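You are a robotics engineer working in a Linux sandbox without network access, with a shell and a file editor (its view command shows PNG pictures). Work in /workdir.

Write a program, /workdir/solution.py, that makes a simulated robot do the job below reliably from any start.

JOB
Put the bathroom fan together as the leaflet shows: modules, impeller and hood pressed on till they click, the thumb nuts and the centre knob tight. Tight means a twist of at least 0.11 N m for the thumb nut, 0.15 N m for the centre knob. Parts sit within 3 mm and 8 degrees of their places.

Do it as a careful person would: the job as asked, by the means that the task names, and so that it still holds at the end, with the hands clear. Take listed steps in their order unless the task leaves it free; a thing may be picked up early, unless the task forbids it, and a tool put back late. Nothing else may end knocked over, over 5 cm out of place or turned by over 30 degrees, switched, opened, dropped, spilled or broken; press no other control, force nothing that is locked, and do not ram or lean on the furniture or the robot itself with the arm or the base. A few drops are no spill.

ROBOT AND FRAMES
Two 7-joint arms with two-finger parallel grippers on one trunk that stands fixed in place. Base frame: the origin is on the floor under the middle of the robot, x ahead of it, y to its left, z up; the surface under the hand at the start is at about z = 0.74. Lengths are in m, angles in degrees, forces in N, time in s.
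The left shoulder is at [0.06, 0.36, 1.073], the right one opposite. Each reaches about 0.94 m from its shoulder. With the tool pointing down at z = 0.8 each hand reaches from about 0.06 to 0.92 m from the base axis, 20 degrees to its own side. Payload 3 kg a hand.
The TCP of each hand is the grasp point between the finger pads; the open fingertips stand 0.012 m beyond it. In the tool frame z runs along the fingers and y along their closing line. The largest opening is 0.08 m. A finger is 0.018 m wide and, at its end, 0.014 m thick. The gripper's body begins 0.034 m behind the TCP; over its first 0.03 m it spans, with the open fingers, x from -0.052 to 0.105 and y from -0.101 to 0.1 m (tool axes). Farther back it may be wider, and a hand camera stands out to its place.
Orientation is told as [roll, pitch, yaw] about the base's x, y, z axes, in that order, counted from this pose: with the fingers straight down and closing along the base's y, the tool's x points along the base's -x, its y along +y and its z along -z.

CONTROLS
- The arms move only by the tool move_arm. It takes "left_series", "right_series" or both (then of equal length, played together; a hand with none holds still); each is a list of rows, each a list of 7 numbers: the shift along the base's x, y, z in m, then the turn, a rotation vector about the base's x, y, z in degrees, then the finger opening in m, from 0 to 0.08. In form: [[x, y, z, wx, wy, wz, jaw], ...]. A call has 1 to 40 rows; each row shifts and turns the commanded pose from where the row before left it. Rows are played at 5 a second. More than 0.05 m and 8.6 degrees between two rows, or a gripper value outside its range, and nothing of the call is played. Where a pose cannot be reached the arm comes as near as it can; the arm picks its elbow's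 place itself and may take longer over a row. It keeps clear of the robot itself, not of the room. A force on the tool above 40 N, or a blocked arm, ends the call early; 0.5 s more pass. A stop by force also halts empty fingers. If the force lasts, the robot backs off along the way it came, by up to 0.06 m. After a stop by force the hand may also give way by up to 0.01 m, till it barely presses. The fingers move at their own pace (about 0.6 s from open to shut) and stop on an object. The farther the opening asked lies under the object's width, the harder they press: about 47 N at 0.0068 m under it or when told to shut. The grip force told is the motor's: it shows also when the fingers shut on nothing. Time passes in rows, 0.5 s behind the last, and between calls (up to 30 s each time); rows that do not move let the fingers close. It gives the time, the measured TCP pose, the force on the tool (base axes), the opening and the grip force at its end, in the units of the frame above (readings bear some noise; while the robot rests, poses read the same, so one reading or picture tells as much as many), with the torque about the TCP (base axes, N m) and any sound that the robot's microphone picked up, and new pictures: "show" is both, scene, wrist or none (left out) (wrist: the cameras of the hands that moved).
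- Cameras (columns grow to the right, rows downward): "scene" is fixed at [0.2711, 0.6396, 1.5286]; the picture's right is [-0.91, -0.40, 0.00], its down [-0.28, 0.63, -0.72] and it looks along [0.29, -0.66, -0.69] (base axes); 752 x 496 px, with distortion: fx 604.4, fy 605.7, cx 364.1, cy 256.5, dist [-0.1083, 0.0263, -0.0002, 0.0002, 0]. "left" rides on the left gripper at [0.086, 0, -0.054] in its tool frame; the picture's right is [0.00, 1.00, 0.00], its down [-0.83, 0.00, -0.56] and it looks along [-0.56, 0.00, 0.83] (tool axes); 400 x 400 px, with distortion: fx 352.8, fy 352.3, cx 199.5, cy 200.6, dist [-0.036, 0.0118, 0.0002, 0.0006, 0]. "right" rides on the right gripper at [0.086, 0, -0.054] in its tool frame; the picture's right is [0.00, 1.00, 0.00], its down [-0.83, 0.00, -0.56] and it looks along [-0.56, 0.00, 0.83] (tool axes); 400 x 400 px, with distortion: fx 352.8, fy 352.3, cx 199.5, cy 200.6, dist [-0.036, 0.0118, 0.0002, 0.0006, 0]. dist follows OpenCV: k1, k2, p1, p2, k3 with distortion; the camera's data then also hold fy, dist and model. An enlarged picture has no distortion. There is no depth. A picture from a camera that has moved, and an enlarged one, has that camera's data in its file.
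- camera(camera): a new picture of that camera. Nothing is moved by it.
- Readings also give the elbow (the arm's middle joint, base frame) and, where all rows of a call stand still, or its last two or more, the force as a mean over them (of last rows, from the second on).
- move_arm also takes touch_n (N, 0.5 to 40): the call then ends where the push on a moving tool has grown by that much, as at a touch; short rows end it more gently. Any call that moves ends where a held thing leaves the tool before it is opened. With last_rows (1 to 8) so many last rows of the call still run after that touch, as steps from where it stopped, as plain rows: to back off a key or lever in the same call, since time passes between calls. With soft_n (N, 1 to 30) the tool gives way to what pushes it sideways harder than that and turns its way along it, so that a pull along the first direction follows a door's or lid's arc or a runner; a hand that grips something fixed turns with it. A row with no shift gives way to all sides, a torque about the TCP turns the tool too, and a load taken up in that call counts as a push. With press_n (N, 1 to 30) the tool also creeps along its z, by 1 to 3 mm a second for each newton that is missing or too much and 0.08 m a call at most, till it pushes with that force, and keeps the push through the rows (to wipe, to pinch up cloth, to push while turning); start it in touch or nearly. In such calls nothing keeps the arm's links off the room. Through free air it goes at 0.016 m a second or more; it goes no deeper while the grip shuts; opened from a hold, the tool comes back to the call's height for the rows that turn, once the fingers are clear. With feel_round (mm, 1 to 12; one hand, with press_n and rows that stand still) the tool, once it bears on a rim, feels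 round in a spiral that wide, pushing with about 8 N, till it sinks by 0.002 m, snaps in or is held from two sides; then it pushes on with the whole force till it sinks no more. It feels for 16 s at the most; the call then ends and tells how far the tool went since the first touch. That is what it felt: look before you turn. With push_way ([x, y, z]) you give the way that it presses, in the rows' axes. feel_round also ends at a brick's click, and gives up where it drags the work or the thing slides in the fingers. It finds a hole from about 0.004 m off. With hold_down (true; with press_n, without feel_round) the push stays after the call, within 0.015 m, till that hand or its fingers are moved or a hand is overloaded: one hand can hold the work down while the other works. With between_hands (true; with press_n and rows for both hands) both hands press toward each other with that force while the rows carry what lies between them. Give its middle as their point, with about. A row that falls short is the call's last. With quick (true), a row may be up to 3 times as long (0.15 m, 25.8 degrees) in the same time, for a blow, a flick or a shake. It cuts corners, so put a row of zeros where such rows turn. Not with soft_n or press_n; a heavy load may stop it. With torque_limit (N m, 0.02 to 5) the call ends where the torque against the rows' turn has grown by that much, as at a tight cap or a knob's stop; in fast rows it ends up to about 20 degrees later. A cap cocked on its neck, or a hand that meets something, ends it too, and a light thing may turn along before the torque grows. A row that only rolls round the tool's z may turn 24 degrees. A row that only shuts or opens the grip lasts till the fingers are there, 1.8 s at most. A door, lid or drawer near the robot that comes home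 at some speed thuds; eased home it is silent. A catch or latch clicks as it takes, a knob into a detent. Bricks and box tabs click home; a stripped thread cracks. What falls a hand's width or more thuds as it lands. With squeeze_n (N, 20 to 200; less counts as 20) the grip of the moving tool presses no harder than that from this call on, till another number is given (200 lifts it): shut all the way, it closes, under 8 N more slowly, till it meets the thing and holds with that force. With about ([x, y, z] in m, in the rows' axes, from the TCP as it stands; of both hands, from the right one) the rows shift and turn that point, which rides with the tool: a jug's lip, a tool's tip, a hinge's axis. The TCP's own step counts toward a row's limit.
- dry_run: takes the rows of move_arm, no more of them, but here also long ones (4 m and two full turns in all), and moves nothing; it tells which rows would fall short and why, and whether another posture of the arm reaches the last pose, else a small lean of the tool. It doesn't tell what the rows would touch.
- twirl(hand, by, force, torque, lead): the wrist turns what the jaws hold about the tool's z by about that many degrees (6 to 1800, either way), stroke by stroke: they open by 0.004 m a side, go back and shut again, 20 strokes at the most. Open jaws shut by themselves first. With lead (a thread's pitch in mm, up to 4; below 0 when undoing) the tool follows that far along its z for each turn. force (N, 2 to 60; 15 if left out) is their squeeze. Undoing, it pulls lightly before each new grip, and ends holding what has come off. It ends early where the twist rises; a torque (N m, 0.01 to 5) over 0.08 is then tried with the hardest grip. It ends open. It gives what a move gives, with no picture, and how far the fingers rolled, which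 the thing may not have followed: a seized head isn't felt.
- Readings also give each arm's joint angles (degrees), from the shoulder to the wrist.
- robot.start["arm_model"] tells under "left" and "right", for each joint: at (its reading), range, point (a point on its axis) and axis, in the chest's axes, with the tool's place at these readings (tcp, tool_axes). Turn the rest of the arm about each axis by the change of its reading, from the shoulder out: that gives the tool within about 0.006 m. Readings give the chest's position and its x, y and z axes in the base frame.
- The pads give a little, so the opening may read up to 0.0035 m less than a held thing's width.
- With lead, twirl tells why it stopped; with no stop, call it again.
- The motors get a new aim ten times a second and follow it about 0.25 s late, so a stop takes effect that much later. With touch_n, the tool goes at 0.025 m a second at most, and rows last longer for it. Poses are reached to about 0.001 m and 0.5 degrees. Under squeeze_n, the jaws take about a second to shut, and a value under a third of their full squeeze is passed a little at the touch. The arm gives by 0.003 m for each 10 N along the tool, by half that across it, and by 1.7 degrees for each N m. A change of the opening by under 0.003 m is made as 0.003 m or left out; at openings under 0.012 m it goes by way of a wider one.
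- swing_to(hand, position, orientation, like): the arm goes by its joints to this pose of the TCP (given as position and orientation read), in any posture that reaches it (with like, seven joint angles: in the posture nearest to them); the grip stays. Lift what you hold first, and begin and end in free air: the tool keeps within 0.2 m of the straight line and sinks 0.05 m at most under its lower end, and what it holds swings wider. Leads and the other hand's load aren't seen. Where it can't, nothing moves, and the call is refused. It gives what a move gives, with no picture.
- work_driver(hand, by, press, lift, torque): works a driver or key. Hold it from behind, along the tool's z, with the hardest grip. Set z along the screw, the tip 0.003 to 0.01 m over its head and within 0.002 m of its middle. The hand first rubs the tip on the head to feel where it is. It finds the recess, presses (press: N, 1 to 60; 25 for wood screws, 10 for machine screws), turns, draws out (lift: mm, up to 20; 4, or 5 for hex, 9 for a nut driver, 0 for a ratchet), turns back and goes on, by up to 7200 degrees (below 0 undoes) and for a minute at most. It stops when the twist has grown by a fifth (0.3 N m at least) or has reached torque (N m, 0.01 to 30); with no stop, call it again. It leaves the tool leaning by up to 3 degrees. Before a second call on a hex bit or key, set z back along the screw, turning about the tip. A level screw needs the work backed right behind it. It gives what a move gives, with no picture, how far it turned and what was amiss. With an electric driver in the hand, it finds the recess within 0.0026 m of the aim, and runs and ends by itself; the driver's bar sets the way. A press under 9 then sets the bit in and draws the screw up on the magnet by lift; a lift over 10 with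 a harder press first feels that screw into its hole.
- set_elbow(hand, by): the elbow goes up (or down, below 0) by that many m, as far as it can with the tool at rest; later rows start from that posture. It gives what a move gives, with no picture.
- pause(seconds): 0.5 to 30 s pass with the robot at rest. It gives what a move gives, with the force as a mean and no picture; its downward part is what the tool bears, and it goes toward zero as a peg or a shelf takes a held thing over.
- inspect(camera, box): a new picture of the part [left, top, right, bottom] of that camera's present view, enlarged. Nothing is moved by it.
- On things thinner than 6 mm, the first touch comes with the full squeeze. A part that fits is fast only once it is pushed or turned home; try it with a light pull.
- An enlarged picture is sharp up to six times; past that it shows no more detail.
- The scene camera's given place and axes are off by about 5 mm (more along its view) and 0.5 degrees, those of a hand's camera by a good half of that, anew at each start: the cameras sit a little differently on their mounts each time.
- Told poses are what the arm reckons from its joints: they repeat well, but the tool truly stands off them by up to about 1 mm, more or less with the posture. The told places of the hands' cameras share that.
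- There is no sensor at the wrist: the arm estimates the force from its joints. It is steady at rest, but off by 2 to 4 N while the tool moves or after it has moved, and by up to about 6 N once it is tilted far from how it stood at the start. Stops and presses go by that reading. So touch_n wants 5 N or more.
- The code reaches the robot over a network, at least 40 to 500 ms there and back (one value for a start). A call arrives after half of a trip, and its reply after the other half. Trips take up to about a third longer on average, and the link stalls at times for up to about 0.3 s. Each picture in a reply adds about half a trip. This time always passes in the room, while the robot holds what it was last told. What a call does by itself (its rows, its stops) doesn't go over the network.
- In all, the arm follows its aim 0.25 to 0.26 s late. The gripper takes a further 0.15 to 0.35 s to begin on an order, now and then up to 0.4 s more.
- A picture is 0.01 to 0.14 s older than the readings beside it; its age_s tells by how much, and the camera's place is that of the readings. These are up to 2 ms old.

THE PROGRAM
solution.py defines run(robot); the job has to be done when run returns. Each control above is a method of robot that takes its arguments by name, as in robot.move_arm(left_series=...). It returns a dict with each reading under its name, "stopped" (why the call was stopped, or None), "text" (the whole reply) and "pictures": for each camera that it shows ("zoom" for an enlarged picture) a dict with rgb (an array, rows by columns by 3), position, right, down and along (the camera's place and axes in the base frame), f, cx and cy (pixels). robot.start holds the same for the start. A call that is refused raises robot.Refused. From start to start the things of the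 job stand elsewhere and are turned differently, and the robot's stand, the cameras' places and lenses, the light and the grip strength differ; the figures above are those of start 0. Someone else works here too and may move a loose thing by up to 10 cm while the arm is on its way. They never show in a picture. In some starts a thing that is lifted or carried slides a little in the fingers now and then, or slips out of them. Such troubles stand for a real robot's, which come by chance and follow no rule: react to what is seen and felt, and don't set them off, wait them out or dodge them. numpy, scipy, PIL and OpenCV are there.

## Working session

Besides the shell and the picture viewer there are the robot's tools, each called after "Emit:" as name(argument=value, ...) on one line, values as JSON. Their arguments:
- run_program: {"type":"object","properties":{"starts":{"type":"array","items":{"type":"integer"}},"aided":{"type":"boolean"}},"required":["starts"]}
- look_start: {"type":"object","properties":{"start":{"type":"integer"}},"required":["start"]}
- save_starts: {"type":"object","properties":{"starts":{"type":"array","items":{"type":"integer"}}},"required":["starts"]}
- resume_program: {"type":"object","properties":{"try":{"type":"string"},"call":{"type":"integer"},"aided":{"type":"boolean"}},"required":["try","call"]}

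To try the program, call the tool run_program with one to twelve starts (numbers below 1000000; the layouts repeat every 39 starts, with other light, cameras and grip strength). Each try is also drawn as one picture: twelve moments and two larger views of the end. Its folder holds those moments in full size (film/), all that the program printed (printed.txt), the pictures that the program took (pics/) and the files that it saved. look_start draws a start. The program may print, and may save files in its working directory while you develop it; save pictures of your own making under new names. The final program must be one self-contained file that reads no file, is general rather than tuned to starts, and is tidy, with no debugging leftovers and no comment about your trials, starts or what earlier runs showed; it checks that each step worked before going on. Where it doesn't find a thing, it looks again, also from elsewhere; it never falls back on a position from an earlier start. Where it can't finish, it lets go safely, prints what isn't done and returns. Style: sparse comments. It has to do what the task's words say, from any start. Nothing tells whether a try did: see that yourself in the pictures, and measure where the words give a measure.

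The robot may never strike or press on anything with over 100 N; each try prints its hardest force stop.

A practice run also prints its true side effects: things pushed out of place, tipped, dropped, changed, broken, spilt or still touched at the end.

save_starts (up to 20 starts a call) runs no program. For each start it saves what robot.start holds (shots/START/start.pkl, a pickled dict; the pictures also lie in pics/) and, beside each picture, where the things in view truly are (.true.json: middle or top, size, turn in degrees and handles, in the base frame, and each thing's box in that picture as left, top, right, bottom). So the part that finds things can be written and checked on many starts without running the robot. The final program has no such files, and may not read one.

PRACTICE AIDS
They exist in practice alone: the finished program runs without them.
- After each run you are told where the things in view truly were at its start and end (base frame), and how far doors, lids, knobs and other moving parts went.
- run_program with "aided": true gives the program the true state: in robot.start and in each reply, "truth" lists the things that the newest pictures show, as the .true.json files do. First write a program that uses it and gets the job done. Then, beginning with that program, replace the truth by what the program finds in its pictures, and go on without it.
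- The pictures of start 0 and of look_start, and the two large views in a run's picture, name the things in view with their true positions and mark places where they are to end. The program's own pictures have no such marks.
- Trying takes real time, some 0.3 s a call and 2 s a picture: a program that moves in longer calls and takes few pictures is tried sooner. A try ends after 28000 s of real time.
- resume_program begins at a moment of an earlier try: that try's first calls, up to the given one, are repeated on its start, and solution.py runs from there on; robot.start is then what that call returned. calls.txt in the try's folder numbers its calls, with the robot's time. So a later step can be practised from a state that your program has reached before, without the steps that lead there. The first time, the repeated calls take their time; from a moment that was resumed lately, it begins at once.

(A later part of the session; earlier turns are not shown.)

```bash
cd /workdir; grep -B8 -A14 "out of reach" runs/047_start127/log.txt | cut -c1-230 | head -50; echo; echo ---- 128; awk '/======== front/{p=1} p' runs/047_start128/log.txt | cut -c1-230 | head -50
```

```text
 179.0 #105    locate True J[ 44  45 -10  90  10  46  38]
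 179.0 #106   sits rubber bush 0.92/52 [628.8 -47.   10.1] y9 l0 err[-0.2 -0.   0.1] tilt0
 179.0 #106   sits True
 179.0 #106  install ======== rubber bush
 179.0 #106   take_hold rubber bush l[597.  216.1  15.4] y-140 t15 cost 14
 185.9 #108    see rubber bush 0.88/56 [597.4 216.1  -0. ] y0 l0 err[ 0.4 -0.9 -0. ] tilt0
 191.2 #110   take_hold True hold [ 3.8 -0.  14.1] gap 12.5 J[ -14   41   26  116   -9   37 -125]
 191.2 #110   insert l[718.  -81.5  24.6] y84 t15
 198.9 #111      > ['left hand out of reach, approached as far as the arm can: row 32 (row 32: joint 7 at its end (1 is at the shoulder); short by 0.01']
 206.1 #112    !! insert the left hand was stopped: out of reach
 206.1 #112   !! install the left hand was stopped: out of reach
 206.1 #112  recover RECOVER
 207.3 #113   put_down l[539.9 100.   14.6] y-0 t15
 212.5 #115    see_load rubber bush 0.94/35 [538.8 100.1  17. ] y-0 l1 err[-1.1  0.1  1. ] tilt1
 212.5 #115    see_load True ERR bush prior[0.9 0.6 0.2] raw[ 1.3  1.  -5.8] used[1.2 0.7 0.2] hold [ 3.8 -0.4 14.1] gap 12.2
 215.7 #116    feel True off[0.1 0.1] z 14.3 part -0.3 F[ 0.6 -0.1 -0.6] gap 12.2
 219.2 #119   seek rubber bush
 223.2 #120    rummage rubber bush
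 223.2 #122     tumble 1 rubber bush [540.  98.   5.] 1.00/56 [542.2  95.7   3.6] y-152 l71 err[-0.1 -0.2  0.3] tilt0 0s
 223.2 #123     tumble 1 rubber bush [626. 230.   5.] 0.45/56 [623.6 225.4   4.7] y89 l54 err[ 87.7 125.5   2.6] tilt0 0s
 223.2 #124     tumble 1 rubber bush [ 514. -184.    5.] 0.52/56 [ 510.8 -178.8    5.6] y-4 l15 err[ -29.2 -280.1    5.4] tilt0 0s
 223.2 #125     tumble 1 rubber bush [ 478. -162.    5.] 0.50/56 [ 476.2 -160.7    2. ] y-0 l32 err[ -63.8 -263.3    1.2] tilt0 0s
 223.2 #126     tumble 1 rubber bush [ 458. -162.    5.] 0.50/54 [ 448.8 -160.6    1.9] y-0 l32 err[ -91.2 -263.3    1.2] tilt0 0s
 223.2 #127     tumble 1 rubber bush [ 444. -164.    5.] 0.50/54 [ 448.8 -161.     1.7] y-0 l32 err[ -91.2 -263.7    0.9] tilt0 0s
 223.2 #128     tumble 1 rubber bush [ 434. -174.    5.] 0.48/56 [ 448.6 -168.5   -1.5] y-1 l43 err[ -91.6 -271.9   -2.9] tilt0 0s

---- 128
1614.9 #602  install ======== front disc
1619.2 #604    see hood 1.00/72 [ 641.  -134.3    4.5] y1 l0 err[ 0.9 -0.2  0.5] tilt0
1619.2 #604   locate True J[ -8  10  26 117  -5  54 -39]
1619.2 #604   take_hold front disc r[ 648.5 -396.6   18. ] y50 t0 cost 0
1624.2 #606    see front disc 0.90/96 [ 646.9 -396.8    0. ] y0 l0 err[ 0.9 -0.8  0. ] tilt0
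1630.1 #608    !! take_hold the fingers did not close on the front disc
1630.1 #608   !! install the fingers did not close on the front disc
1630.1 #608  recover RECOVER
1633.2 #610  install ======== front disc
1637.4 #612    see hood 1.00/72 [ 640.8 -134.3    4.5] y1 l0 err[ 0.7 -0.3  0.5] tilt0
1637.4 #612   locate True J[ -6  10  25 117  -5  53 -39]
1637.4 #612   take_hold front disc r[ 646.9 -396.8   18. ] y80 t0 cost 1
1642.7 #614    see front disc 0.03/95 [ 654.2 -387.1    0. ] y0 l0 err[-82.8 -20.1   0. ] tilt0
1642.7 #614    seek front disc
1646.7 #615     rummage front disc
1646.7 #617      tumble 1 front disc [ 740. -368.    8.] 0.99/96 [ 739.1 -367.4    0.7] y-0 l0 err[ 2.1 -0.4  0.7] tilt0 0s
1646.7 #618      tumble 1 front disc [ 812. -342.    8.] 0.14/90 [ 787.3 -325.    -2. ] y0 l6 err[50.2 41.2 -2. ] tilt0 0s
1646.7 #619      tumble 1 front disc [ 808. -404.    8.] 0.14/90 [ 799.9 -400.2    0.1] y-119 l15 err[ 61.1 -32.3  -0.1] tilt0 0s
1646.7 #620      tumble 1 front disc [ 804. -326.    8.] 0.17/96 [ 785.7 -326.    -2.6] y-92 l2 err[48.5 40.9 -2.6] tilt0 0s
1646.7 #621      tumble 1 front disc [ 676. -410.    8.] 0.23/96 [ 687.4 -380.1   27.4] y91 l15 err[-47.5 -12.8  27.1] tilt0 0s
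1646.7 #622      tumble 1 front disc [ 730. -292.    8.] 0.15/96 [ 710.9 -302.7    0.5] y-60 l12 err[-27.5  63.5   0.4] tilt0 0s
1646.7 #623      tumble 1 front disc [ 706. -292.    8.] 0.17/96 [ 702.3 -304.5   -0.3] y-60 l11 err[-35.8  61.6  -0.4] tilt0 0s
1646.7 #624      tumble 1 front disc [ 770. -444.    8.] 0.15/93 [ 768.4 -433.7    0.4] y-61 l16 err[ 29.2 -67.3   0.1] tilt0 0s
1646.7 #625      tumble 1 front disc [ 788. -302.    8.] 0.33/96 [ 763.6 -312.6   -3.3] y-95 l25 err[26.2 57.8 -4. ] tilt0 0s
1646.7 #626      tumble 1 front disc [ 820. -378.    8.] 0.15/95 [ 794.8 -398.4   -1.4] y-0 l6 err[ 58.6 -31.3  -1.4] tilt0 0s
1646.7 #627      tumble 1 front disc [ 656. -358.    8.] 0.19/90 [ 655.2 -334.3   22.4] y29 l21 err[-80.5  30.1  21.8] tilt0 0s
1646.7 #628      tumble 1 front disc [ 688. -434.    8.] 0.21/96 [ 685.8 -433.     0.1] y60 l16 err[-49.3 -67.   -0.2] tilt0 0s
1670.9 #634       tumble 3 front disc [ 739.1 -367.4    8.7] 0.88/288 [ 738.7 -367.6   -0.3] y-119 l0 err[ 1.7 -0.6 -0.3] tilt0 1s
1670.9 #634      examine [ 738.7 -367.6    0. ] y-131 l0
1670.9 #634   take_hold False
1676.7 #636    see hood 1.00/72 [ 640.8 -134.2    4.5] y1 l0 err[ 0.8 -0.2  0.5] tilt0
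1676.7 #636   locate True J[-19  12  38 118  -9  53 -37]
1676.7 #636   take_hold front disc r[ 738.7 -367.6   18. ] y50 t0 cost 0
1681.4 #638    see front disc 0.90/96 [ 738.1 -367.8    0. ] y-131 l0 err[ 1.1 -0.8  0. ] tilt0
1686.8 #640   take_hold True hold [-0.6  0.  18.2] gap 39.2 J[-18  51  20  93 -24  40 -36]
1686.8 #640   insert r[ 640.6 -134.7  118.2] y62 t0
1691.5 #642    see_load front disc 1.00/58 [ 641.2 -135.5  146.9] y-119 l0 err[ 1.3 -1.4  0.9] tilt0
1691.5 #642    see_load True ERR disc prior[-0.2 -0.1  0.3] raw[-0.2 -0.9 -4.1] used[-0.5 -1.   0.6] hold [-0.8  0.1 18.1] gap 39.2
1699.0 #644    feel True off[-0.1  0.1] z 118.1 part 100.0 F[1.1 1.2 0.3] gap 39.2
1702.3 #647    press z 118.1 part 100.0 F[0.8 0.3 8.2] gap 39.2 False
1706.2 #651     see hood 0.94/49 [ 640.7 -134.6    4.5] y1 l0 err[ 0.7 -0.6  0.5] tilt0
1706.2 #651    locate True J[-10  27  33 110 -19  48 -29]
1706.2 #652   sits front disc 0.57/82 [ 640.4 -135.3  100. ] y-119 l0 err[ 0.4 -1.3  0. ] tilt0
1706.2 #652   sits True
1706.2 #652  install ======== centre knob
1706.2 #652   take_hold centre knob r[ 661.5 -572.1   16. ] y30 t0 cost 1
1713.1 #654    see centre knob 0.73/71 [ 659.6 -571.7    0. ] y0 l0 err[ 0.6 -0.7 -1.7] tilt0
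1718.6 #656   take_hold True hold [-0.4 -0.  16.3] gap 24.9 J[-33  44  13 105 -17  33 -39]
1718.6 #656   insert r[ 640.6 -135.   132.8] y61 t0
1723.7 #658     see hood 0.90/20 [ 640.7 -134.7    4.5] y1 l0 err[ 0.7 -0.6  0.5] tilt0
```

```bash
cd /workdir; f=runs/047_start130/log.txt; grep -n "left the tool\|cannot make" $f | cut -c1-160; n=$(grep -n "left the tool" $f | head -1 | cut -d: -f1); sed -n "$((n-6)),\$p" $f | grep -v "tumble 1 .* 0\.[0-5][0-9]/" | cut -c1-200 | head -120
```

```text
130: 293.9 #168      > ['stopped in row 7 (left hand): the held thing left the tool; the commanded pose is now the measured one']
131: 293.9 #168    !! insert the left hand was stopped: stopped in row 7 (left hand): the held thing left the tool; the commanded pose is now the measured one
132: 293.9 #168   !! install the left hand was stopped: stopped in row 7 (left hand): the held thing left the tool; the commanded pose is now the measured one
233: 945.8 #355      > ['stopped in row 9 (left hand): the held thing left the tool; the commanded pose is now the measured one']
234: 945.8 #355    !! insert the left hand was stopped: stopped in row 9 (left hand): the held thing left the tool; the commanded pose is now the measured one
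235: 945.8 #355   !! install the left hand was stopped: stopped in row 9 (left hand): the held thing left the tool; the commanded pose is now the measured one
451:1599.4 #638    !! insert cannot make the fan out
452:1599.4 #638   !! install cannot make the fan out
 281.5 #163   sits True
 281.5 #163  install ======== thumb nut
 281.5 #163   take_hold thumb nut l[608.2 148.   14. ] y-60 t0 cost 4
 287.0 #165    see thumb nut 0.92/83 [610.  148.6   0. ] y0 l0 err[1.  0.6 0. ] tilt0
 291.9 #167   take_hold True hold [ 0.3  0.  13.9] gap 18.9 J[ 25  38  -4 116   5  26 -43]
 291.9 #167   insert l[656.8 -90.2  36.9] y-46 t0
 293.9 #168      > ['stopped in row 7 (left hand): the held thing left the tool; the commanded pose is now the measured one']
 293.9 #168    !! insert the left hand was stopped: stopped in row 7 (left hand): the held thing left the tool; the commanded pose is now the measured one
 293.9 #168   !! install the left hand was stopped: stopped in row 7 (left hand): the held thing left the tool; the commanded pose is now the measured one
 293.9 #168  recover RECOVER
 296.4 #170   seek thumb nut
 299.0 #171    rummage thumb nut
 299.0 #173     tumble 1 thumb nut [626.  88.   6.] 0.89/83 [624.6  87.9   1.4] y-178 l2 err[0.6 0.7 1.4] tilt0 1s
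 319.1 #186      tumble 3 thumb nut [624.6  87.7   7.4] 0.90/251 [624.7  87.   -0.3] y-57 l1 err[ 0.7 -0.1 -0.3] tilt0 2s
 319.1 #186     examine [624.7  86.9   0. ] y39 l0
 319.1 #186  install ======== thumb nut
 319.1 #186   take_hold thumb nut l[624.7  86.9  14. ] y-70 t0 cost 5
 326.6 #188    see thumb nut 0.93/82 [625.   87.4   0. ] y39 l0 err[1.  0.4 0. ] tilt0
 331.5 #190   take_hold True hold [-0.5  0.  13.5] gap 17.9 J[ 30  42  -4 107   5  30 -48]
 331.5 #190   insert l[656.1 -89.8  36.5] y-20 t0
 334.5 #192     see back plate 0.96/131 [601.4 -88.9   0. ] y-91 l0 err[0.4 1.1 0.5] tilt0
 334.5 #192    locate True J[ 46  55 -13  74  13  52  10]
 334.5 #193    see_load thumb nut 1.00/58 [655.8 -89.3  57.5] y89 l0 err[-0.2  0.7  0.5] tilt0
 334.5 #193    see_load True ERR nut prior[ 0.8 -0.7  0.3] raw[ 1.3 -0.7 -5.1] used[ 0.5 -0.6  0.1] hold [-0.2  0.1 13.7] gap 17.9
 340.1 #195    feel True off[ 0.1 -0.1] z 41.3 part 27.6 F[-0.3 -2.7  0.3] gap 17.8
 342.9 #198    press z 41.3 part 27.6 F[-2.7 -1.7  8.1] gap 17.8 False
 346.4 #202     see back plate 0.97/144 [601.7 -88.7  -0. ] y-91 l0 err[0.7 1.3 0.5] tilt0
 346.4 #202    locate True J[ 46  52 -13  74  12  54  11]
 346.4 #203   sits thumb nut 0.96/82 [656.1 -89.1  28.7] y89 l0 err[0.2 0.9 0.7] tilt0
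 346.4 #203   sits True
 358.6 #206    see back plate 0.98/146 [601.4 -90.2  -0. ] y-90 l0 err[ 0.4 -0.2  0.5] tilt0
 358.6 #206   locate True J[ 12  38  13 102 -12  41 -37]
 425.2 #210   twirl (800, 0.06) (800.0, False) [656.  -92.   67.7] y69 None gap 29.1
 426.9 #212    see back plate 0.99/146 [601.7 -90.9  -0. ] y-91 l0 err[ 0.7 -0.9  0.5] tilt0
 426.9 #212   locate True J[ 11  39  14 103 -14  40 -36]
 492.2 #216   twirl (800, 0.06) (800.0, False) [657.3 -91.6  65.7] y69 None gap 30.1
 494.0 #218    see back plate 1.00/144 [603.  -90.6  -0. ] y-92 l0 err[ 0.  -0.6  0.5] tilt0
 494.0 #218   locate True J[ 11  39  15 102 -14  40 -36]
 569.5 #222   twirl (800, 0.06) (531.0, True) [656.4 -92.7  64.4] y79  gap 30.2
 571.5 #224    see back plate 0.97/146 [602.  -92.3  -0. ] y-91 l0 err[-0.  -0.3  0.5] tilt0
 571.5 #224   locate True J[ 10  40  16 102 -15  40 -36]
 574.2 #226   tighten fan -91.0 rel -36 z 0.769
 581.4 #233    press z 40.1 part 0.0 F[-0.4 -1.6 14.2] gap 18.9 False
 593.5 #246   tighten fan -91.0 rel -49 z 0.769 twist 0.09 False
 596.9 #248    see back plate 0.99/142 [602.6 -92.5  -0. ] y-91 l0 err[ 0.6 -0.5  0.5] tilt0
 596.9 #248   locate True J[ 11  39  14 102 -14  40 -36]
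 613.9 #252   twirl (800, 0.06) (2.0, True) [657.7 -93.3  64.7] y77  gap 30.1
 615.8 #254    see back plate 0.99/145 [603.3 -93.2  -0. ] y-91 l0 err[ 0.3 -0.2  0.5] tilt0
 615.8 #254   locate True J[ 11  39  14 103 -14  40 -36]
 618.6 #256   tighten fan -91.0 rel -49 z 0.769
 626.9 #264    press z 39.5 part 0.0 F[ 0.  -0.4 15.9] gap 18.1 False
 633.1 #271   tighten fan -91.0 rel -60 z 0.769 twist 0.46 False
 633.1 #272     see back plate 0.98/173 [603.5 -93.    0. ] y-91 l0 err[ 0.5 -0.   0.5] tilt0
 633.1 #272    locate True J[ 14  36  10 104  -9  41 -18]
 633.1 #273   sits thumb nut 0.66/82 [658.  -94.6  23.9] y88 l0 err[ 0.1 -0.6  0.9] tilt0
 633.1 #273   sits True
 633.1 #273  install ======== thumb nut
 633.1 #273   take_hold thumb nut r[ 486.4 -105.8   14. ] y10 t0 cost 2
 638.0 #275    see thumb nut 0.90/82 [ 488.5 -106.2    0. ] y0 l0 err[ 0.5 -0.2  0. ] tilt0
 643.0 #277   take_hold True hold [ 0.4 -0.  14.3] gap 18.5 J[ 26  29   3 135  -6  16  25]
 643.0 #277   insert r[577.2 -44.4  37.3] y84 t0
 646.8 #279     see back plate 0.95/173 [604.1 -92.9   0. ] y-91 l0 err[1.1 0.1 0.5] tilt0
 646.8 #279    locate True J[ 12  34  19 114 -18  35 -40]
 646.8 #280    see_load thumb nut 1.00/59 [578.2 -46.4  58. ] y74 l0 err[ 0.2 -0.5  1. ] tilt0
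 646.8 #280    see_load True ERR nut prior[-0.2  0.8  0.3] raw[-1.5  0.5 -7.4] used[-0.1  0.8  0.5] hold [ 0.3 -0.  14.2] gap 17.9
 652.6 #282    feel True off[0.8 0. ] z 42.0 part 27.8 F[ 0.1  0.3 -1.6] gap 17.8
 654.5 #284    press z 41.9 part 27.7 F[ 0.1 -0.1  8.7] gap 17.8 False
 658.0 #288     see back plate 0.98/190 [604.9 -94.3   0. ] y-91 l0 err[ 0.9 -0.3  0.5] tilt0
 658.0 #288    locate True J[ 11  31  21 115 -17  37 -42]
 658.0 #289   sits thumb nut 0.96/82 [578.3 -46.4  28.7] y74 l0 err[ 0.3 -1.4  0.7] tilt0
 658.0 #289   sits True
 660.8 #291    see back plate 0.94/201 [604.6 -94.2   0. ] y-91 l0 err[ 0.6 -0.2  0.5] tilt0
 660.8 #291   locate True J[ 13  33  18 114 -17  36 -34]
 726.1 #295   twirl (800, 0.06) (800.0, False) [576.4 -48.1  68.2] y76 None gap 30.1
 727.9 #297    see back plate 0.87/190 [603.7 -96.3   0. ] y-91 l0 err[ 0.7 -0.3  0.5] tilt0
 727.9 #297   locate True J[ 16  32  16 114 -14  35 -36]
 794.2 #301   twirl (800, 0.06) (417.0, False) [577.1 -47.9  66.1] y72 None gap 30.2
 796.0 #303    see back plate 0.93/190 [604.8 -96.7   0. ] y-91 l0 err[ 0.8 -0.7  0.5] tilt0
 796.0 #303   locate True J[ 16  32  15 115 -14  35 -36]
 862.7 #307   twirl (800, 0.06) (800.0, False) [578.4 -49.1  65.5] y76 None gap 30.1
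 864.5 #309    see back plate 0.95/189 [605.5 -97.6   0. ] y-91 l0 err[ 0.5 -0.6  0.5] tilt0
 864.5 #309   locate True J[ 15  33  16 115 -15  34 -35]
 887.2 #313   twirl (800, 0.06) (126.0, True) [578.9 -50.3  64.4] y75  gap 30.1
 889.0 #315    see back plate 0.94/190 [606.6 -98.7   0. ] y-91 l0 err[ 0.6 -0.7  0.5] tilt0
 889.0 #315   locate True J[ 16  33  15 114 -14  35 -36]
 891.8 #317   tighten fan -91.0 rel 155 z 0.769
 900.1 #325    press z 39.3 part 0.0 F[ 0.6 -0.6 14.1] gap 18.9 False
 912.3 #338   tighten fan -91.0 rel 140 z 0.769 twist 0.34 False
 912.3 #339     see back plate 0.97/201 [606.8 -99.2  -0. ] y-91 l0 err[-0.2 -0.2  0.5] tilt0
 912.3 #339    locate True J[ 27  29   4 116  -3  35   9]
 912.3 #340   sits thumb nut 0.71/82 [579.8 -51.   23.9] y74 l0 err[-0.2 -1.   0.9] tilt0
 912.3 #340   sits True
 912.3 #340  install ======== thumb nut
 912.3 #340   slide [-20.  10.   0.]
 917.5 #342     see back plate 0.99/138 [607.4 -98.9  -0. ] y-91 l0 err[0.4 0.1 0.5] tilt0
 917.5 #342    locate True J[  6  19  16 136 -11  26 -57]
 927.7 #349     see back plate 0.98/102 [590.1 -88.9  -0. ] y-91 l0 err[1.1 0.1 0.5] tilt0
 927.7 #349    locate True J[  8  19  16 139 -12  23 -54]
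 927.7 #349   take_hold thumb nut l[498.1 177.4  14. ] y-70 t0 cost 11
 938.4 #352    see thumb nut 0.91/82 [498.3 177.5   0. ] y0 l0 err[1.3 0.5 0. ] tilt0
 943.3 #354   take_hold True hold [-0.2  0.  13.8] gap 17.8 J[ 30  28  -6 139  11  14 -56]
 943.3 #354   insert l[ 561.7 -135.7   36.8] y-86 t0
 945.8 #355      > ['stopped in row 9 (left hand): the held thing left the tool; the commanded pose is now the measured one']
 945.8 #355    !! insert the left hand was stopped: stopped in row 9 (left hand): the held thing left the tool; the commanded pose is now the measured one
 945.8 #355   !! install the left hand was stopped: stopped in row 9 (left hand): the held thing left the tool; the commanded pose is now the measured one
 945.8 #355  recover RECOVER
 948.3 #357   seek thumb nut
 950.9 #358    rummage thumb nut
 950.9 #360     tumble 1 thumb nut [514.  78.   6.] 0.89/82 [512.5  77.4  -1.4] y4 l3 err[ 1.6  0.2 -1.4] tilt180 1s
 971.2 #373      tumble 3 thumb nut [512.6  77.2   4.6] 0.92/249 [512.   77.4  -0.4] y-60 l1 err[ 0.9  0.4 -0.4] tilt180 2s
 971.2 #373     examine [511.9  77.4   0. ] y-163 l0
 971.2 #373  install ======== thumb nut
 971.2 #373   take_hold thumb nut r[511.9  77.4  14. ] y90 t0 cost 5
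 985.9 #376    see thumb nut 0.89/83 [511.9  77.    0. ] y-163 l0 err[ 0.9 -0.   0. ] tilt180
 990.8 #378   take_hold True hold [ 0.4 -0.  14.2] gap 18.8 J[ 27  44  17 106 -22  33 -32]
 990.8 #378   insert r[ 561.8 -135.5   37.2] y72 t0
 994.2 #380     see back plate 1.00/188 [589.6 -88.9   0. ] y-91 l0 err[0.6 0.1 0.5] tilt0
 994.2 #380    locate True J[  8  27  15 126 -14  28 -38]
 994.2 #381    see_load thumb nut 1.00/63 [ 562.4 -136.1   57.6] y179 l0 err[ 0.4 -0.1  0.6] tilt180
 994.2 #381    see_load True ERR nut prior[-0.8  0.1  0.2] raw[-1.6  0.1 -7.6] used[-0.4  0.1  0.5] hold [ 0.2 -0.1 14. ] gap 18.8
```

```bash
cd /workdir; f=runs/047_start130/log.txt; sed -n "440,475p" $f | cut -c1-200; echo; grep -n "tighten fan.*twist" $f | cut -c1-120; echo ---139; f=runs/047_start139/log.txt; grep -n "left the tool\|does not go\|=====" $f | cut -c1-140
```

```text
1581.9 #627     see hood 0.92/12 [589.1 -94.1   4.5] y-2 l0 err[ 0.2 -1.   0.5] tilt0
1581.9 #627    locate True J[  6  18  20 127   8  24 -46]
1581.9 #628    see_load centre knob 0.59/54 [589.9 -92.6 145.8] y73 l3 err[-0.3 -0.9 -0.9] tilt0
1581.9 #628    see_load True ERR knob prior[-0.4  0.4 -1.1] raw[ 1.3  0.5 -8.3] used[-0.3  0.4 -1. ] hold [ 4.7  0.1 16.6] gap 24.6
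1586.7 #630    feel True off[ 0.3 -0.1] z 143.5 part 126.2 F[-0.4 -0.2 -0.6] gap 24.6
1588.5 #632     see hood 0.82/11 [588.5 -94.8   4.5] y-2 l0 err[-0.4 -1.7  0.5] tilt0
1592.1 #634     see hood 0.90/41 [589.3 -93.6   4.5] y-2 l0 err[ 0.3 -0.5  0.5] tilt0
1592.1 #634    locate False J[  4  -8  15 130   2  58 -43]
1595.7 #636     see hood 0.82/11 [588.7 -94.9   4.5] y-2 l0 err[-0.2 -1.8  0.5] tilt0
1599.4 #638     see hood 0.95/40 [589.  -93.6   4.5] y-2 l0 err[ 0.1 -0.5  0.5] tilt0
1599.4 #638    locate False J[  4  -8  15 130   2  58 -43]
1599.4 #638    !! insert cannot make the fan out
1599.4 #638   !! install cannot make the fan out
1599.4 #638  recover RECOVER
1601.0 #639   put_down r[ 530.2 -269.8   17.3] y50 t15
1605.2 #641    see_load centre knob 0.56/55 [ 529.6 -270.1   16.5] y60 l2 err[-0.6 -1.2 -1.2] tilt0
1605.2 #641    see_load True ERR knob prior[-0.1  0.3 -1.7] raw[-0.5  0.  -7.9] used[-0.6 -0.1 -1.6] hold [ 4.6  0.1 16.6] gap 24.6
1608.3 #642    feel True off[-0.1  0.3] z 17.6 part 0.4 F[0.8 0.2 0.6] gap 24.6
1611.6 #645   seek centre knob
1614.4 #646    rummage centre knob
1614.4 #648     tumble 1 centre knob [ 532.  -270.     7.3] 0.61/96 [ 530.7 -269.1   12.7] y138 l111 err[5.5 4.6 1. ] tilt0 1s
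1614.4 #649     tumble 1 centre knob [ 424.  -368.     7.3] 0.75/24 [ 436.  -362.4   11.7] y-90 l97 err[-101.3  -93.4    1.8] tilt0 1s
1614.4 #650     tumble 1 centre knob [ 380.  -332.     7.3] 0.50/18 [ 393.7 -348.7    6. ] y180 l80 err[-136.2  -72.5   -1.8] tilt0 1s
1614.4 #651     tumble 1 centre knob [ 398.  -338.     7.3] 0.59/22 [ 406.9 -348.3    6.6] y-0 l100 err[-123.1  -86.5   -3.7] tilt0 1s
1614.4 #652     tumble 1 centre knob [ 418.  -340.     7.3] 0.76/25 [ 436.2 -335.    10.2] y-90 l97 err[-101.1  -66.     0.3] tilt0 1s
1614.4 #653     tumble 1 centre knob [ 684.  -166.     7.3] 0.16/70 [ 680.3 -182.9    4.9] y177 l75 err[150.7  93.2  -2.3] tilt0 1s
1614.4 #654     tumble 1 centre knob [ 730.  -128.     7.3] 1.00/11 [ 738.3 -135.7    7.3] y-142 l90 err[203.8 139.   -1.7] tilt0 1s
1614.4 #655     tumble 1 centre knob [ 430.  -146.     7.3] 0.68/25 [ 424.9 -141.3   11.4] y86 l90 err[-97.8 127.1   2.4] tilt0 1s
1614.4 #656     tumble 1 centre knob [ 422.  -348.     7.3] 0.80/30 [ 423.2 -347.8    9.5] y0 l101 err[-106.8  -85.9   -0.9] tilt0 1s
1614.4 #657     tumble 1 centre knob [ 540.  -246.     7.3] 0.68/97 [ 533.  -267.     8.3] y136 l112 err[ 7.8  6.8 -3.4] tilt0 1s
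1614.4 #658     tumble 1 centre knob [ 352.  -278.     7.3] 0.24/75 [ 357.6 -279.2    5.6] y-91 l85 err[-179.7  -10.    -2.8] tilt0 1s
1614.4 #659     tumble 1 centre knob [ 360.  -302.     7.3] 0.54/24 [ 359.6 -297.3   10.4] y-91 l80 err[-177.5  -28.2    2.7] tilt0 1s
1614.4 #660     tumble 1 centre knob [ 684.  -180.     7.3] 0.16/68 [ 679.2 -183.7    6. ] y171 l73 err[150.2  92.2  -0.9] tilt0 1s
1614.4 #661     tumble 1 centre knob [ 424.  -196.     7.3] 0.58/24 [ 438.2 -185.6   16.9] y-90 l98 err[-99.   83.4   6.9] tilt0 1s
1643.3 #667      tumble 3 centre knob [ 423.2 -354.9    8.1] 0.22/120 [ 441.1 -370.8   -1.2] y-87 l63 err[ -95.5 -101.8   -6.9] tilt0 3s
1643.3 #667     examine None

174: 593.5 #246   tighten fan -91.0 rel -49 z 0.769 twist 0.09 False
182: 633.1 #271   tighten fan -91.0 rel -60 z 0.769 twist 0.46 False
218: 912.3 #338   tighten fan -91.0 rel 140 z 0.769 twist 0.34 False
277:1226.0 #433   tighten fan -92.0 rel -91 z 0.769 twist 0.27 False
524:2027.2 #753   tighten fan -92.0 rel -178 z 0.865 twist 0.30 False
---139
58:  93.2 #81  install ======== rubber bush
126: 221.2 #161  install ======== rubber bush
141: 246.3 #177  install ======== rubber bush
166: 280.7 #202  install ======== motor
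173: 294.5 #209      > ['stopped in row 5 (left hand): the held thing left the tool; the commanded pose is now the measured one']
174: 294.5 #209    !! insert the left hand was stopped: stopped in row 5 (left hand): the held thing left the tool; the commanded pose is no
175: 294.5 #209   !! install the left hand was stopped: stopped in row 5 (left hand): the held thing left the tool; the commanded pose is no
194: 330.7 #232  install ======== motor
209: 363.6 #249  install ======== thumb nut
245: 653.8 #319  install ======== thumb nut
286: 916.7 #407  install ======== thumb nut
319:1179.0 #469  install ======== humidity module
353:1262.5 #514  install ======== timer module
378:1312.7 #546  install ======== capacitor
393:1341.0 #563  install ======== impeller
412:1384.3 #588  install ======== hood
455:1478.4 #643    !! insert the hood does not go on
456:1478.4 #643   !! install the hood does not go on
479:1528.4 #671  install ======== hood
495:1572.9 #693  install ======== filter mat
502:1596.7 #701      > ['stopped in row 9 (right hand): the held thing left the tool; the commanded pose is now the measured one']
503:1596.7 #701    !! insert the right hand was stopped: stopped in row 9 (right hand): the held thing left the tool; the commanded pose is 
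504:1596.7 #701   !! install the right hand was stopped: stopped in row 9 (right hand): the held thing left the tool; the commanded pose is 
518:1615.3 #719  install ======== filter mat
533:1647.6 #737  install ======== front disc
540:1660.4 #744      > ['stopped in row 5 (right hand): the held thing left the tool; the commanded pose is now the measured one']
541:1660.4 #744    !! insert the right hand was stopped: stopped in row 5 (right hand): the held thing left the tool; the commanded pose is 
542:1660.4 #744   !! install the right hand was stopped: stopped in row 5 (right hand): the held thing left the tool; the commanded pose is 
555:1678.3 #761  install ======== front disc
570:1706.9 #779  install ======== centre knob
```

```bash
cd /workdir; f=runs/047_start130/log.txt; sed -n "425,439p;476,530p" $f | grep -v "tumble 1 .* 0\.[0-4][0-9]/" | cut -c1-200; echo; f=runs/047_start139/log.txt; sed -n "412,494p" $f | grep -v "tumble 1 .* 0\.[0-5][0-9]/\|see_load hood"| cut -c1-200
```

```text
1551.2 #612   sits front disc 0.53/83 [589.5 -94.4 100.4] y28 l0 err[ 0.5 -0.4  0.4] tilt0
1551.2 #612   sits True
1551.2 #612  install ======== centre knob
1551.2 #612   take_hold centre knob r[ 865.  -510.6   17.9] y-10 t15 cost 23
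1557.8 #614    see centre knob 0.77/71 [ 863.6 -509.9    0. ] y0 l0 err[-0.4  0.1 -1.7] tilt0
1562.7 #616   take_hold True hold [ 4.9  0.1 16.7] gap 24.6 J[-5 70 -9 58 13 38 -6]
1562.7 #616   insert r[589.3 -93.4 133.9] y63 t15
1568.1 #618     see hood 0.85/13 [588.8 -94.1   4.5] y-2 l0 err[-0.1 -1.   0.5] tilt0
1568.1 #618    locate True J[  6  18  20 127   8  25 -46]
1568.1 #619    see_load centre knob 0.62/53 [590.1 -94.3 146.6] y74 l3 err[-0.1 -0.6 -1.1] tilt0
1568.1 #619    see_load True ERR knob prior[-0.1  0.1 -1.3] raw[ 1.6  0.2 -8.3] used[-0.   0.1 -1.2] hold [ 4.8  0.1 16.7] gap 24.6
1572.8 #621    feel True off[ 0.8 -0.4] z 143.7 part 126.4 F[0.2 0.4 0.7] gap 24.6
1574.6 #623     see hood 0.82/11 [588.7 -94.3   4.5] y-2 l0 err[-0.2 -1.2  0.5] tilt0
1578.2 #625     see hood 0.90/41 [589.2 -93.2   4.5] y-2 l0 err[ 0.3 -0.1  0.5] tilt0
1578.2 #625    locate False J[  3  -8  16 130   3  58 -43]
1661.9 #673      tumble 3 centre knob [ 537.8 -262.2    5.6] 0.80/220 [ 530.3 -269.3   -0.2] y-0 l2 err[ 0.3 -0.5 -1.9] tilt0 3s
1661.9 #673     examine [ 530.3 -269.5    0. ] y-4 l0
1661.9 #673  install ======== centre knob
1661.9 #673   take_hold centre knob r[ 530.3 -269.5   16. ] y60 t0 cost 0
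1669.4 #675    see centre knob 0.75/71 [ 530.5 -269.7    0. ] y-4 l0 err[ 0.5 -0.7 -1.7] tilt0
1674.3 #677   take_hold True hold [-0.1 -0.  15.9] gap 24.9 J[ 13  27  -2 139   3  14 -51]
1674.3 #677   insert r[588.9 -93.7 132.4] y62 t0
1678.1 #679     see hood 0.93/28 [588.9 -93.8   4.5] y-2 l0 err[-0.1 -0.7  0.5] tilt0
1678.1 #679    locate True J[ 24  20   3 118  -2  42 -34]
1678.1 #680    see_load centre knob 0.80/56 [588.4 -94.3 147.3] y-2 l2 err[-0.7 -0.5 -1.4] tilt0
1678.1 #680    see_load True ERR knob prior[ 0.6  0.5 -2. ] raw[ 2.5  0.7 -7.2] used[ 0.6  0.6 -2. ] hold [-0.1  0.1 15.9] gap 24.9
1683.0 #682    feel True off[0.3 0.5] z 141.6 part 125.7 F[-0.5  0.5  0.4] gap 24.9
1684.8 #684     see hood 0.92/26 [589.1 -94.8   4.5] y-1 l0 err[ 0.2 -0.7  0.5] tilt0
1684.8 #684    locate True J[ 24  20   3 118  -2  42 -34]
1684.8 #685    see_load centre knob 0.73/56 [588.7 -95.8 145.7] y-2 l2 err[-0.4 -0.9 -1. ] tilt0
1684.8 #685    see_load True ERR knob prior[ 0.2  0.4 -1.7] raw[-0.1  0.4 -6.9] used[ 0.3  0.4 -1.7] hold [-0.2  0.1 15.9] gap 24.9
1689.7 #687    feel True off[0.2 0.3] z 141.4 part 125.5 F[ 0.4 -0.1 -0.1] gap 24.9
1691.5 #689     see hood 0.96/26 [589.1 -94.7   4.5] y-2 l0 err[ 0.1 -0.6  0.5] tilt0
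1691.5 #689    locate True J[ 23  20   3 118  -2  41 -35]
1691.5 #690    see_load centre knob 0.71/56 [588.1 -97.6 147. ] y-1 l2 err[-0.  -0.8 -0.7] tilt0
1691.5 #690    see_load True ERR knob prior[ 0.6  0.  -1.5] raw[ 2.2  0.4 -6.1] used[ 0.8  0.1 -1.5] hold [-0.2  0.1 15.8] gap 24.9
1696.5 #692    feel True off[0.1 0. ] z 141.7 part 125.9 F[-1.5 -0.5 -0.2] gap 24.9
1698.2 #694     see hood 0.92/25 [589.  -94.6   4.5] y-2 l0 err[ 0.  -0.5  0.5] tilt0
1698.2 #694    locate True J[ 23  20   4 118  -2  41 -35]
1698.2 #695    see_load centre knob 0.69/55 [588.9 -94.8 147.3] y-2 l2 err[-0.2 -1.  -0.4] tilt0
1698.2 #695    see_load True ERR knob prior[ 0.7  0.  -1.4] raw[ 0.2  0.1 -6.7] used[ 0.7 -0.  -1.4] hold [-0.3  0.  15.8] gap 24.9
1703.2 #697    feel True off[-0.4 -0.4] z 137.6 part 121.8 F[0.2 0.6 0.5] gap 24.8
1706.1 #700    press z 137.6 part 121.8 F[-1.4  0.9  9. ] gap 24.8 False
1709.5 #704     see hood 0.97/67 [589.3 -94.9   4.5] y-2 l0 err[ 0.3 -0.8  0.5] tilt0
1709.5 #704    locate True J[ 22  17   4 117  -1  46 -35]
1709.5 #705   sits centre knob 0.92/71 [589.1 -94.9 122.8] y-1 l0 err[ 0.1 -0.9 -0.9] tilt0
1709.5 #705   sits True
1712.3 #707    see hood 0.98/57 [589.4 -94.7   4.5] y-2 l0 err[ 0.5 -0.6  0.5] tilt0
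1712.3 #707   locate True J[ 21  19   5 118  -3  44 -44]
1793.8 #711   twirl (800, 0.06) (480.0, False) [588.7 -94.1 163.9] y80 None gap 39.2
1795.9 #713    see hood 1.00/53 [589.4 -95.7   4.5] y-2 l0 err[ 0.5 -0.6  0.5] tilt0
1795.9 #713   locate True J[ 13  19  14 118  -6  44 -41]
1866.8 #717   twirl (800, 0.06) (420.0, False) [589.9 -94.7 163.9] y72 None gap 39.3
1869.0 #719    see hood 0.96/53 [589.7 -95.9   4.5] y-2 l0 err[ 0.8 -0.8  0.5] tilt0
1869.0 #719   locate True J[ 17  19  10 118  -4  44 -42]
1937.7 #723   twirl (800, 0.06) (721.0, False) [588.6 -96.4 162.5] y56 None gap 39.2
1940.2 #725    see hood 0.98/54 [589.3 -96.7   4.5] y-2 l0 err[ 0.3 -0.6  0.5] tilt0
1940.2 #725   locate True J[ 37  19 -10 118   4  44 -48]
2003.4 #729   twirl (800, 0.06) (508.0, True) [589.2 -97.  159.6] y65  gap 40.0
2005.4 #731    see hood 0.97/34 [586.2 -97.4   4.6] y-2 l0 err[ 0.2 -0.3  0.6] tilt0
2005.4 #731   locate True J[ 27  19  -1 118   0  43 -46]
2008.1 #733   tighten fan -92.0 rel -164 z 0.865
2015.3 #740    press z 135.9 part 0.0 F[-1.2  0.4 14.8] gap 24.5 False
2027.2 #753   tighten fan -92.0 rel -178 z 0.865 twist 0.30 False
2027.2 #754     see hood 0.98/60 [586.1 -97.1   4.5] y-2 l0 err[ 0.1 -1.   0.5] tilt0
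2027.2 #754    locate True J[ 38  17 -11 118   4  45   4]
2027.2 #755   sits centre knob 0.79/70 [585.9 -96.9 116.7] y-2 l0 err[-0.2 -0.9 -1. ] tilt0
2027.2 #755   sits True
2033.2 #756  pictures 252 cpu 79.48184971

1384.3 #588  install ======== hood
1395.1 #591    see back plate 0.87/135 [651.3 -60.   -0. ] y-91 l0 err[ 1.3 -0.   0.5] tilt0
1395.1 #591   locate True J[  8  26  16 110 -10  45 -46]
1395.1 #591   take_hold hood r[ 750.2 -315.    95. ] y50 t0 cost 4
1399.0 #593    see hood 0.83/168 [ 748.4 -315.     0.1] y3 l0 err[ 0.4 -0.   0.1] tilt0
1403.4 #595   take_hold True hold [ 0.3 -0.3 95. ] gap 29.3 J[ -2  42   7  93  -6  45 -43]
1403.4 #595   insert r[651.4 -59.9  99. ] y46 t0
1407.0 #597    see_load True ERR hood prior[-0.7  0.7  3.7] raw[-1.2  0.4  0.6] used[-1.   0.4  0.5] hold [ 0.5 -0.2 98. ] gap 29.0
1410.8 #599    feel True off[0.5 0.1] z 118.7 part 20.7 F[ 0.6  0.  -1.4] gap 29.0
1413.1 #601    see_load True ERR hood prior[-0.4  0.9  0.5] raw[ 0.1  0.3 -5. ] used[-0.7  0.4  0.7] hold [ 0.6 -0.2 98.1] gap 29.0
1416.9 #603    feel True off[ 0.3 -0. ] z 118.7 part 20.6 F[-0.5  0.1 -1.8] gap 29.0
1419.1 #605    see_load True ERR hood prior[-0.6  1.2  0.7] raw[-0.3  0.6 -4.3] used[-0.6  0.4  0. ] hold [ 0.6 -0.5 98.1] gap 29.0
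1423.1 #607    feel True off[0.1 0.5] z 118.8 part 20.7 F[-0.1 -1.5 -1.7] gap 29.0
1425.3 #609    see_load True ERR hood prior[-0.8  1.1  0.2] raw[-0.1  0.2 -5. ] used[-0.8  0.7  0.6] hold [ 0.6 -0.2 98.1] gap 29.0
1429.1 #611    feel True off[ 0.3 -0.7] z 118.6 part 20.5 F[ 0.  -0.5 -0.8] gap 29.0
1431.3 #613    see_load True ERR hood prior[-0.6  0.6  0.1] raw[-0.8  0.2 -4.4] used[-0.7  0.1  0.2] hold [ 0.6 -0.3 98.1] gap 29.0
1435.3 #615    feel True off[0.6 0.3] z 118.5 part 20.4 F[-0.9 -1.  -0.5] gap 29.0
1437.5 #617    see_load True ERR hood prior[-0.4  0.9  0.3] raw[ 0.4  0.8 -3.4] used[-0.4  0.8  0.5] hold [ 0.6 -0.3 98.1] gap 29.0
1441.5 #619    feel True off[ 0.2 -0. ] z 118.6 part 20.5 F[-0.3 -1.3 -0.1] gap 29.0
1443.7 #621    see_load True ERR hood prior[-0.4  1.1  0.8] raw[-0.7  0.2 -4.8] used[-0.8  0.6  0.9] hold [ 0.6 -0.2 98.1] gap 29.0
1447.6 #623    feel True off[ 0.1 -0.2] z 118.5 part 20.4 F[-1.6 -1.2 -1.3] gap 29.0
1449.9 #625    see_load True ERR hood prior[-0.2  1.1  1.1] raw[-0.1  0.2 -4.5] used[-0.5  0.7  0.7] hold [ 0.6 -0.2 98.1] gap 29.0
1453.7 #627    feel True off[0.2 0. ] z 118.4 part 20.3 F[-1.1 -0.7 -0.9] gap 29.0
1455.9 #629    see_load True ERR hood prior[-1.   1.5  0.1] raw[-1.2  0.9 -4.6] used[-0.9  0.8 -0. ] hold [ 0.6 -0.1 98.1] gap 29.0
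1459.9 #631    feel True off[0.4 0. ] z 118.5 part 20.4 F[-0.8 -1.  -2.1] gap 29.0
1462.2 #633    see_load True ERR hood prior[-0.6  1.5 -0.1] raw[-1.1  0.9 -4.6] used[-0.9  1.  -0.1] hold [ 0.5 -0.  98.1] gap 29.0
1466.1 #635    feel True off[ 0.3 -0.1] z 118.4 part 20.3 F[ 1.1  0.3 -0.7] gap 29.0
1468.3 #637    see_load True ERR hood prior[-0.3  1.2  0.3] raw[-0.2  0.8 -5.6] used[-0.3  0.6  0.2] hold [ 0.5 -0.3 98.1] gap 29.0
1472.2 #639    feel True off[0.3 0.3] z 118.5 part 20.4 F[-1.7 -0.9 -0.9] gap 29.0
1474.5 #641    see_load True ERR hood prior[-1.   0.9  0.3] raw[-0.8  0.1 -5.4] used[-1.1  0.   0.3] hold [ 0.5 -0.5 98. ] gap 29.0
1478.4 #643    feel True off[0.9 0.2] z 118.5 part 20.5 F[-1.2 -0.8 -0.6] gap 29.0
1478.4 #643    !! insert the hood does not go on
1478.4 #643   !! install the hood does not go on
1478.4 #643  recover RECOVER
1479.4 #644   put_down r[489.7 220.3  98. ] y106 t0
1483.3 #646    see_load True ERR hood prior[ 1.2  1.4 -0.3] raw[ 0.7  0.2 -5.7] used[ 0.3  0.6 -0.2] hold [ 0.5 -0.3 98. ] gap 29.0
1486.1 #647    feel True off[ 0.1 -0.4] z 98.2 part 0.2 F[-1.2 -2.   1.1] gap 29.0
1489.0 #650   seek hood
1492.1 #651    rummage hood
1492.1 #653     tumble 1 hood [490. 210.  61.] 0.99/179 [491.8 217.1   2. ] y51 l0 err[ 1.7 -1.5  2. ] tilt0 2s
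1492.1 #659     tumble 1 hood [570. 202.  61.] 0.89/187 [543.  195.   43.5] y-161 l45 err[80.4  9.5 25.4] tilt0 2s
1492.1 #664     tumble 1 hood [260.  86.  61.] 1.00/5 [260.7 119.5  27.6] y-8 l11 err[-240.  -103.1   26.6] tilt0 0s
1528.4 #671      tumble 3 hood [491.7 217.5  63. ] 1.00/562 [491.6 219.    0.3] y51 l0 err[1.4 0.1 0.3] tilt0 6s
1528.4 #671     examine [491.4 219.1   0. ] y51 l0
1528.4 #671  install ======== hood
1547.2 #674    see back plate 0.97/134 [650.5 -60.4  -0. ] y-92 l0 err[-0.5 -0.4  0.5] tilt0
1547.2 #674   locate True J[ 50  35 -20  96  15  51 -52]
1547.2 #674   take_hold hood l[491.4 219.1  95. ] y-30 t0 cost 4
1550.9 #676    see hood 0.99/154 [490.4 218.4   0. ] y51 l0 err[ 0.4 -0.6  0. ] tilt0
1555.8 #678   take_hold True hold [-0.5 -0.  94.9] gap 29.0 J[ 53  14 -32 146  19  23 -25]
1555.8 #678   insert l[650.5 -59.8  98.9] y-82 t0
1559.8 #680    see_load True ERR hood prior[ 0.7 -0.8  0.2] raw[-1.8  0.2 -6.9] used[-0.1  0.   0.2] hold [-0.2  0.  95. ] gap 29.0
1565.2 #682    feel True off[-0.1 -0.5] z 100.5 part 5.5 F[-2.   0.9  2.3] gap 29.0
1570.0 #688       > ['heard: snap']
1570.0 #688    press z 99.2 part 4.2 F[-1.4  0.5 25.6] gap 29.0 True
1572.9 #692     see hood 0.94/162 [650.  -59.9   4.3] y-2 l0 err[ 0.  -0.9  0.3] tilt0
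1572.9 #692    locate True J[ 48  42 -16  83  13  55 -54]
1572.9 #693   sits hood 0.95/160 [650.  -59.6   4.4] y-2 l0 err[ 0.  -0.6  0.4] tilt0
1572.9 #693   sits True
```

```bash
cd /workdir; f=runs/047_start139/log.txt; sed -n "412,494p" $f | grep "see_load hood\|see back"| cut -c1-200; python3 - <<'E'
import json,glob
for n in (591,593,597,601,643,641):
    for f in glob.glob(f'/workdir/runs/047_start139/pics/*{n}*'): print(f)
E
ls runs/047_start139/pics | tail -5; ls runs/047_start139 | grep -i hood
```

```text
1395.1 #591    see back plate 0.87/135 [651.3 -60.   -0. ] y-91 l0 err[ 1.3 -0.   0.5] tilt0
1407.0 #597    see_load hood 0.77/87 [650.9 -60.5  36.6] y-1 l0 err[ 0.1 -0.6  0.6] tilt0
1413.1 #601    see_load hood 0.77/87 [649.9 -60.5  39.8] y-1 l0 err[ 0.3 -0.3  0.8] tilt1
1419.1 #605    see_load hood 0.77/87 [650.1 -61.   40.1] y-1 l0 err[ 0.3 -0.1  0.1] tilt0
1425.3 #609    see_load hood 0.74/88 [652.  -60.4  39.8] y-2 l0 err[ 0.1 -0.3  0.7] tilt0
1431.3 #613    see_load hood 0.75/88 [649.3 -59.8  40.4] y-1 l0 err[ 0.4 -0.6  0.4] tilt0
1437.5 #617    see_load hood 0.76/87 [650.8 -60.6  39.8] y-1 l0 err[0.2 0.1 0.8] tilt1
1443.7 #621    see_load hood 0.77/87 [650.2 -59.2  40.2] y-1 l0 err[ 0.1 -0.2  1.2] tilt0
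1449.9 #625    see_load hood 0.78/88 [650.7 -62.3  40. ] y-2 l0 err[ 0.2 -0.2  1. ] tilt0
1455.9 #629    see_load hood 0.76/88 [648.9 -61.5  40.2] y-2 l0 err[-0.  -0.3  0.2] tilt0
1462.2 #633    see_load hood 0.80/86 [653.  -60.3  40.1] y-2 l0 err[-0.1 -0.3  0.1] tilt0
1468.3 #637    see_load hood 0.78/86 [651.4 -59.1  40.5] y-1 l0 err[0.4 0.  0.5] tilt0
1474.5 #641    see_load hood 0.76/87 [649.7 -63.1  40.6] y0 l0 err[ 0.  -0.9  0.6] tilt0
1483.3 #646    see_load hood 0.75/87 [490.5 218.7  16.1] y60 l0 err[ 0.6 -0.3  0.1] tilt0
1547.2 #674    see back plate 0.97/134 [650.5 -60.4  -0. ] y-92 l0 err[-0.5 -0.4  0.5] tilt0
1559.8 #680    see_load hood 0.87/79 [650.6 -59.4  40.1] y-2 l0 err[-0.5 -0.3  0.1] tilt0
/workdir/runs/047_start139/pics/597_zoom.json
/workdir/runs/047_start139/pics/597_zoom.png
/workdir/runs/047_start139/pics/643_zoom.png
/workdir/runs/047_start139/pics/643_zoom.json
941_zoom.png
942_zoom.json
942_zoom.png
943_zoom.json
943_zoom.png
x_0005_identify_hood.jpg
x_0006_identify_hood.jpg
x_0009_identify_hood.jpg
x_0029_identify_hood.jpg
x_0030_identify_hood.jpg
x_0048_identify_hood.jpg
x_0049_identify_hood.jpg
x_0056_identify_hood.jpg
x_0057_identify_hood.jpg
x_0065_identify_hood.jpg
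x_0066_identify_hood.jpg
x_0072_identify_hood.jpg
x_0073_identify_hood.jpg
x_0079_identify_hood.jpg
x_0593_see_hood.jpg
x_0597_see_load_hood.jpg
x_0601_see_load_hood.jpg
x_0605_see_load_hood.jpg
x_0609_see_load_hood.jpg
x_0613_see_load_hood.jpg
x_0617_see_load_hood.jpg
x_0621_see_load_hood.jpg
x_0625_see_load_hood.jpg
x_0629_see_load_hood.jpg
x_0633_see_load_hood.jpg
x_0637_see_load_hood.jpg
x_0641_see_load_hood.jpg
x_0646_see_load_hood.jpg
x_0653_tumble1_hood.jpg
x_0654_tumble1_hood.jpg
x_0655_tumble1_hood.jpg
x_0656_tumble1_hood.jpg
x_0657_tumble1_hood.jpg
x_0658_tumble1_hood.jpg
x_0659_tumble1_hood.jpg
x_0660_tumble1_hood.jpg
x_0661_tumble1_hood.jpg
x_0662_tumble1_hood.jpg
x_0663_tumble1_hood.jpg
x_0664_tumble1_hood.jpg
x_0665_tumble1_hood.jpg
x_0671_tumble3_hood.jpg
x_0676_see_hood.jpg
x_0680_see_load_hood.jpg
x_0692_see_hood.jpg
x_0693_sits_hood.jpg
x_0696_see_hood.jpg
x_0721_see_hood.jpg
x_0736_see_hood.jpg
x_0739_see_hood.jpg
x_0763_see_hood.jpg
x_0778_see_hood.jpg
x_0785_see_hood.jpg
x_0790_see_hood.jpg
x_0795_see_hood.jpg
x_0800_see_hood.jpg
x_0805_see_hood.jpg
x_0810_see_hood.jpg
x_0815_see_hood.jpg
x_0825_see_hood.jpg
x_0828_see_hood.jpg
x_0834_see_hood.jpg
x_0840_see_hood.jpg
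x_0846_see_hood.jpg
x_0852_see_hood.jpg
x_0858_see_hood.jpg
x_0882_see_hood.jpg
```

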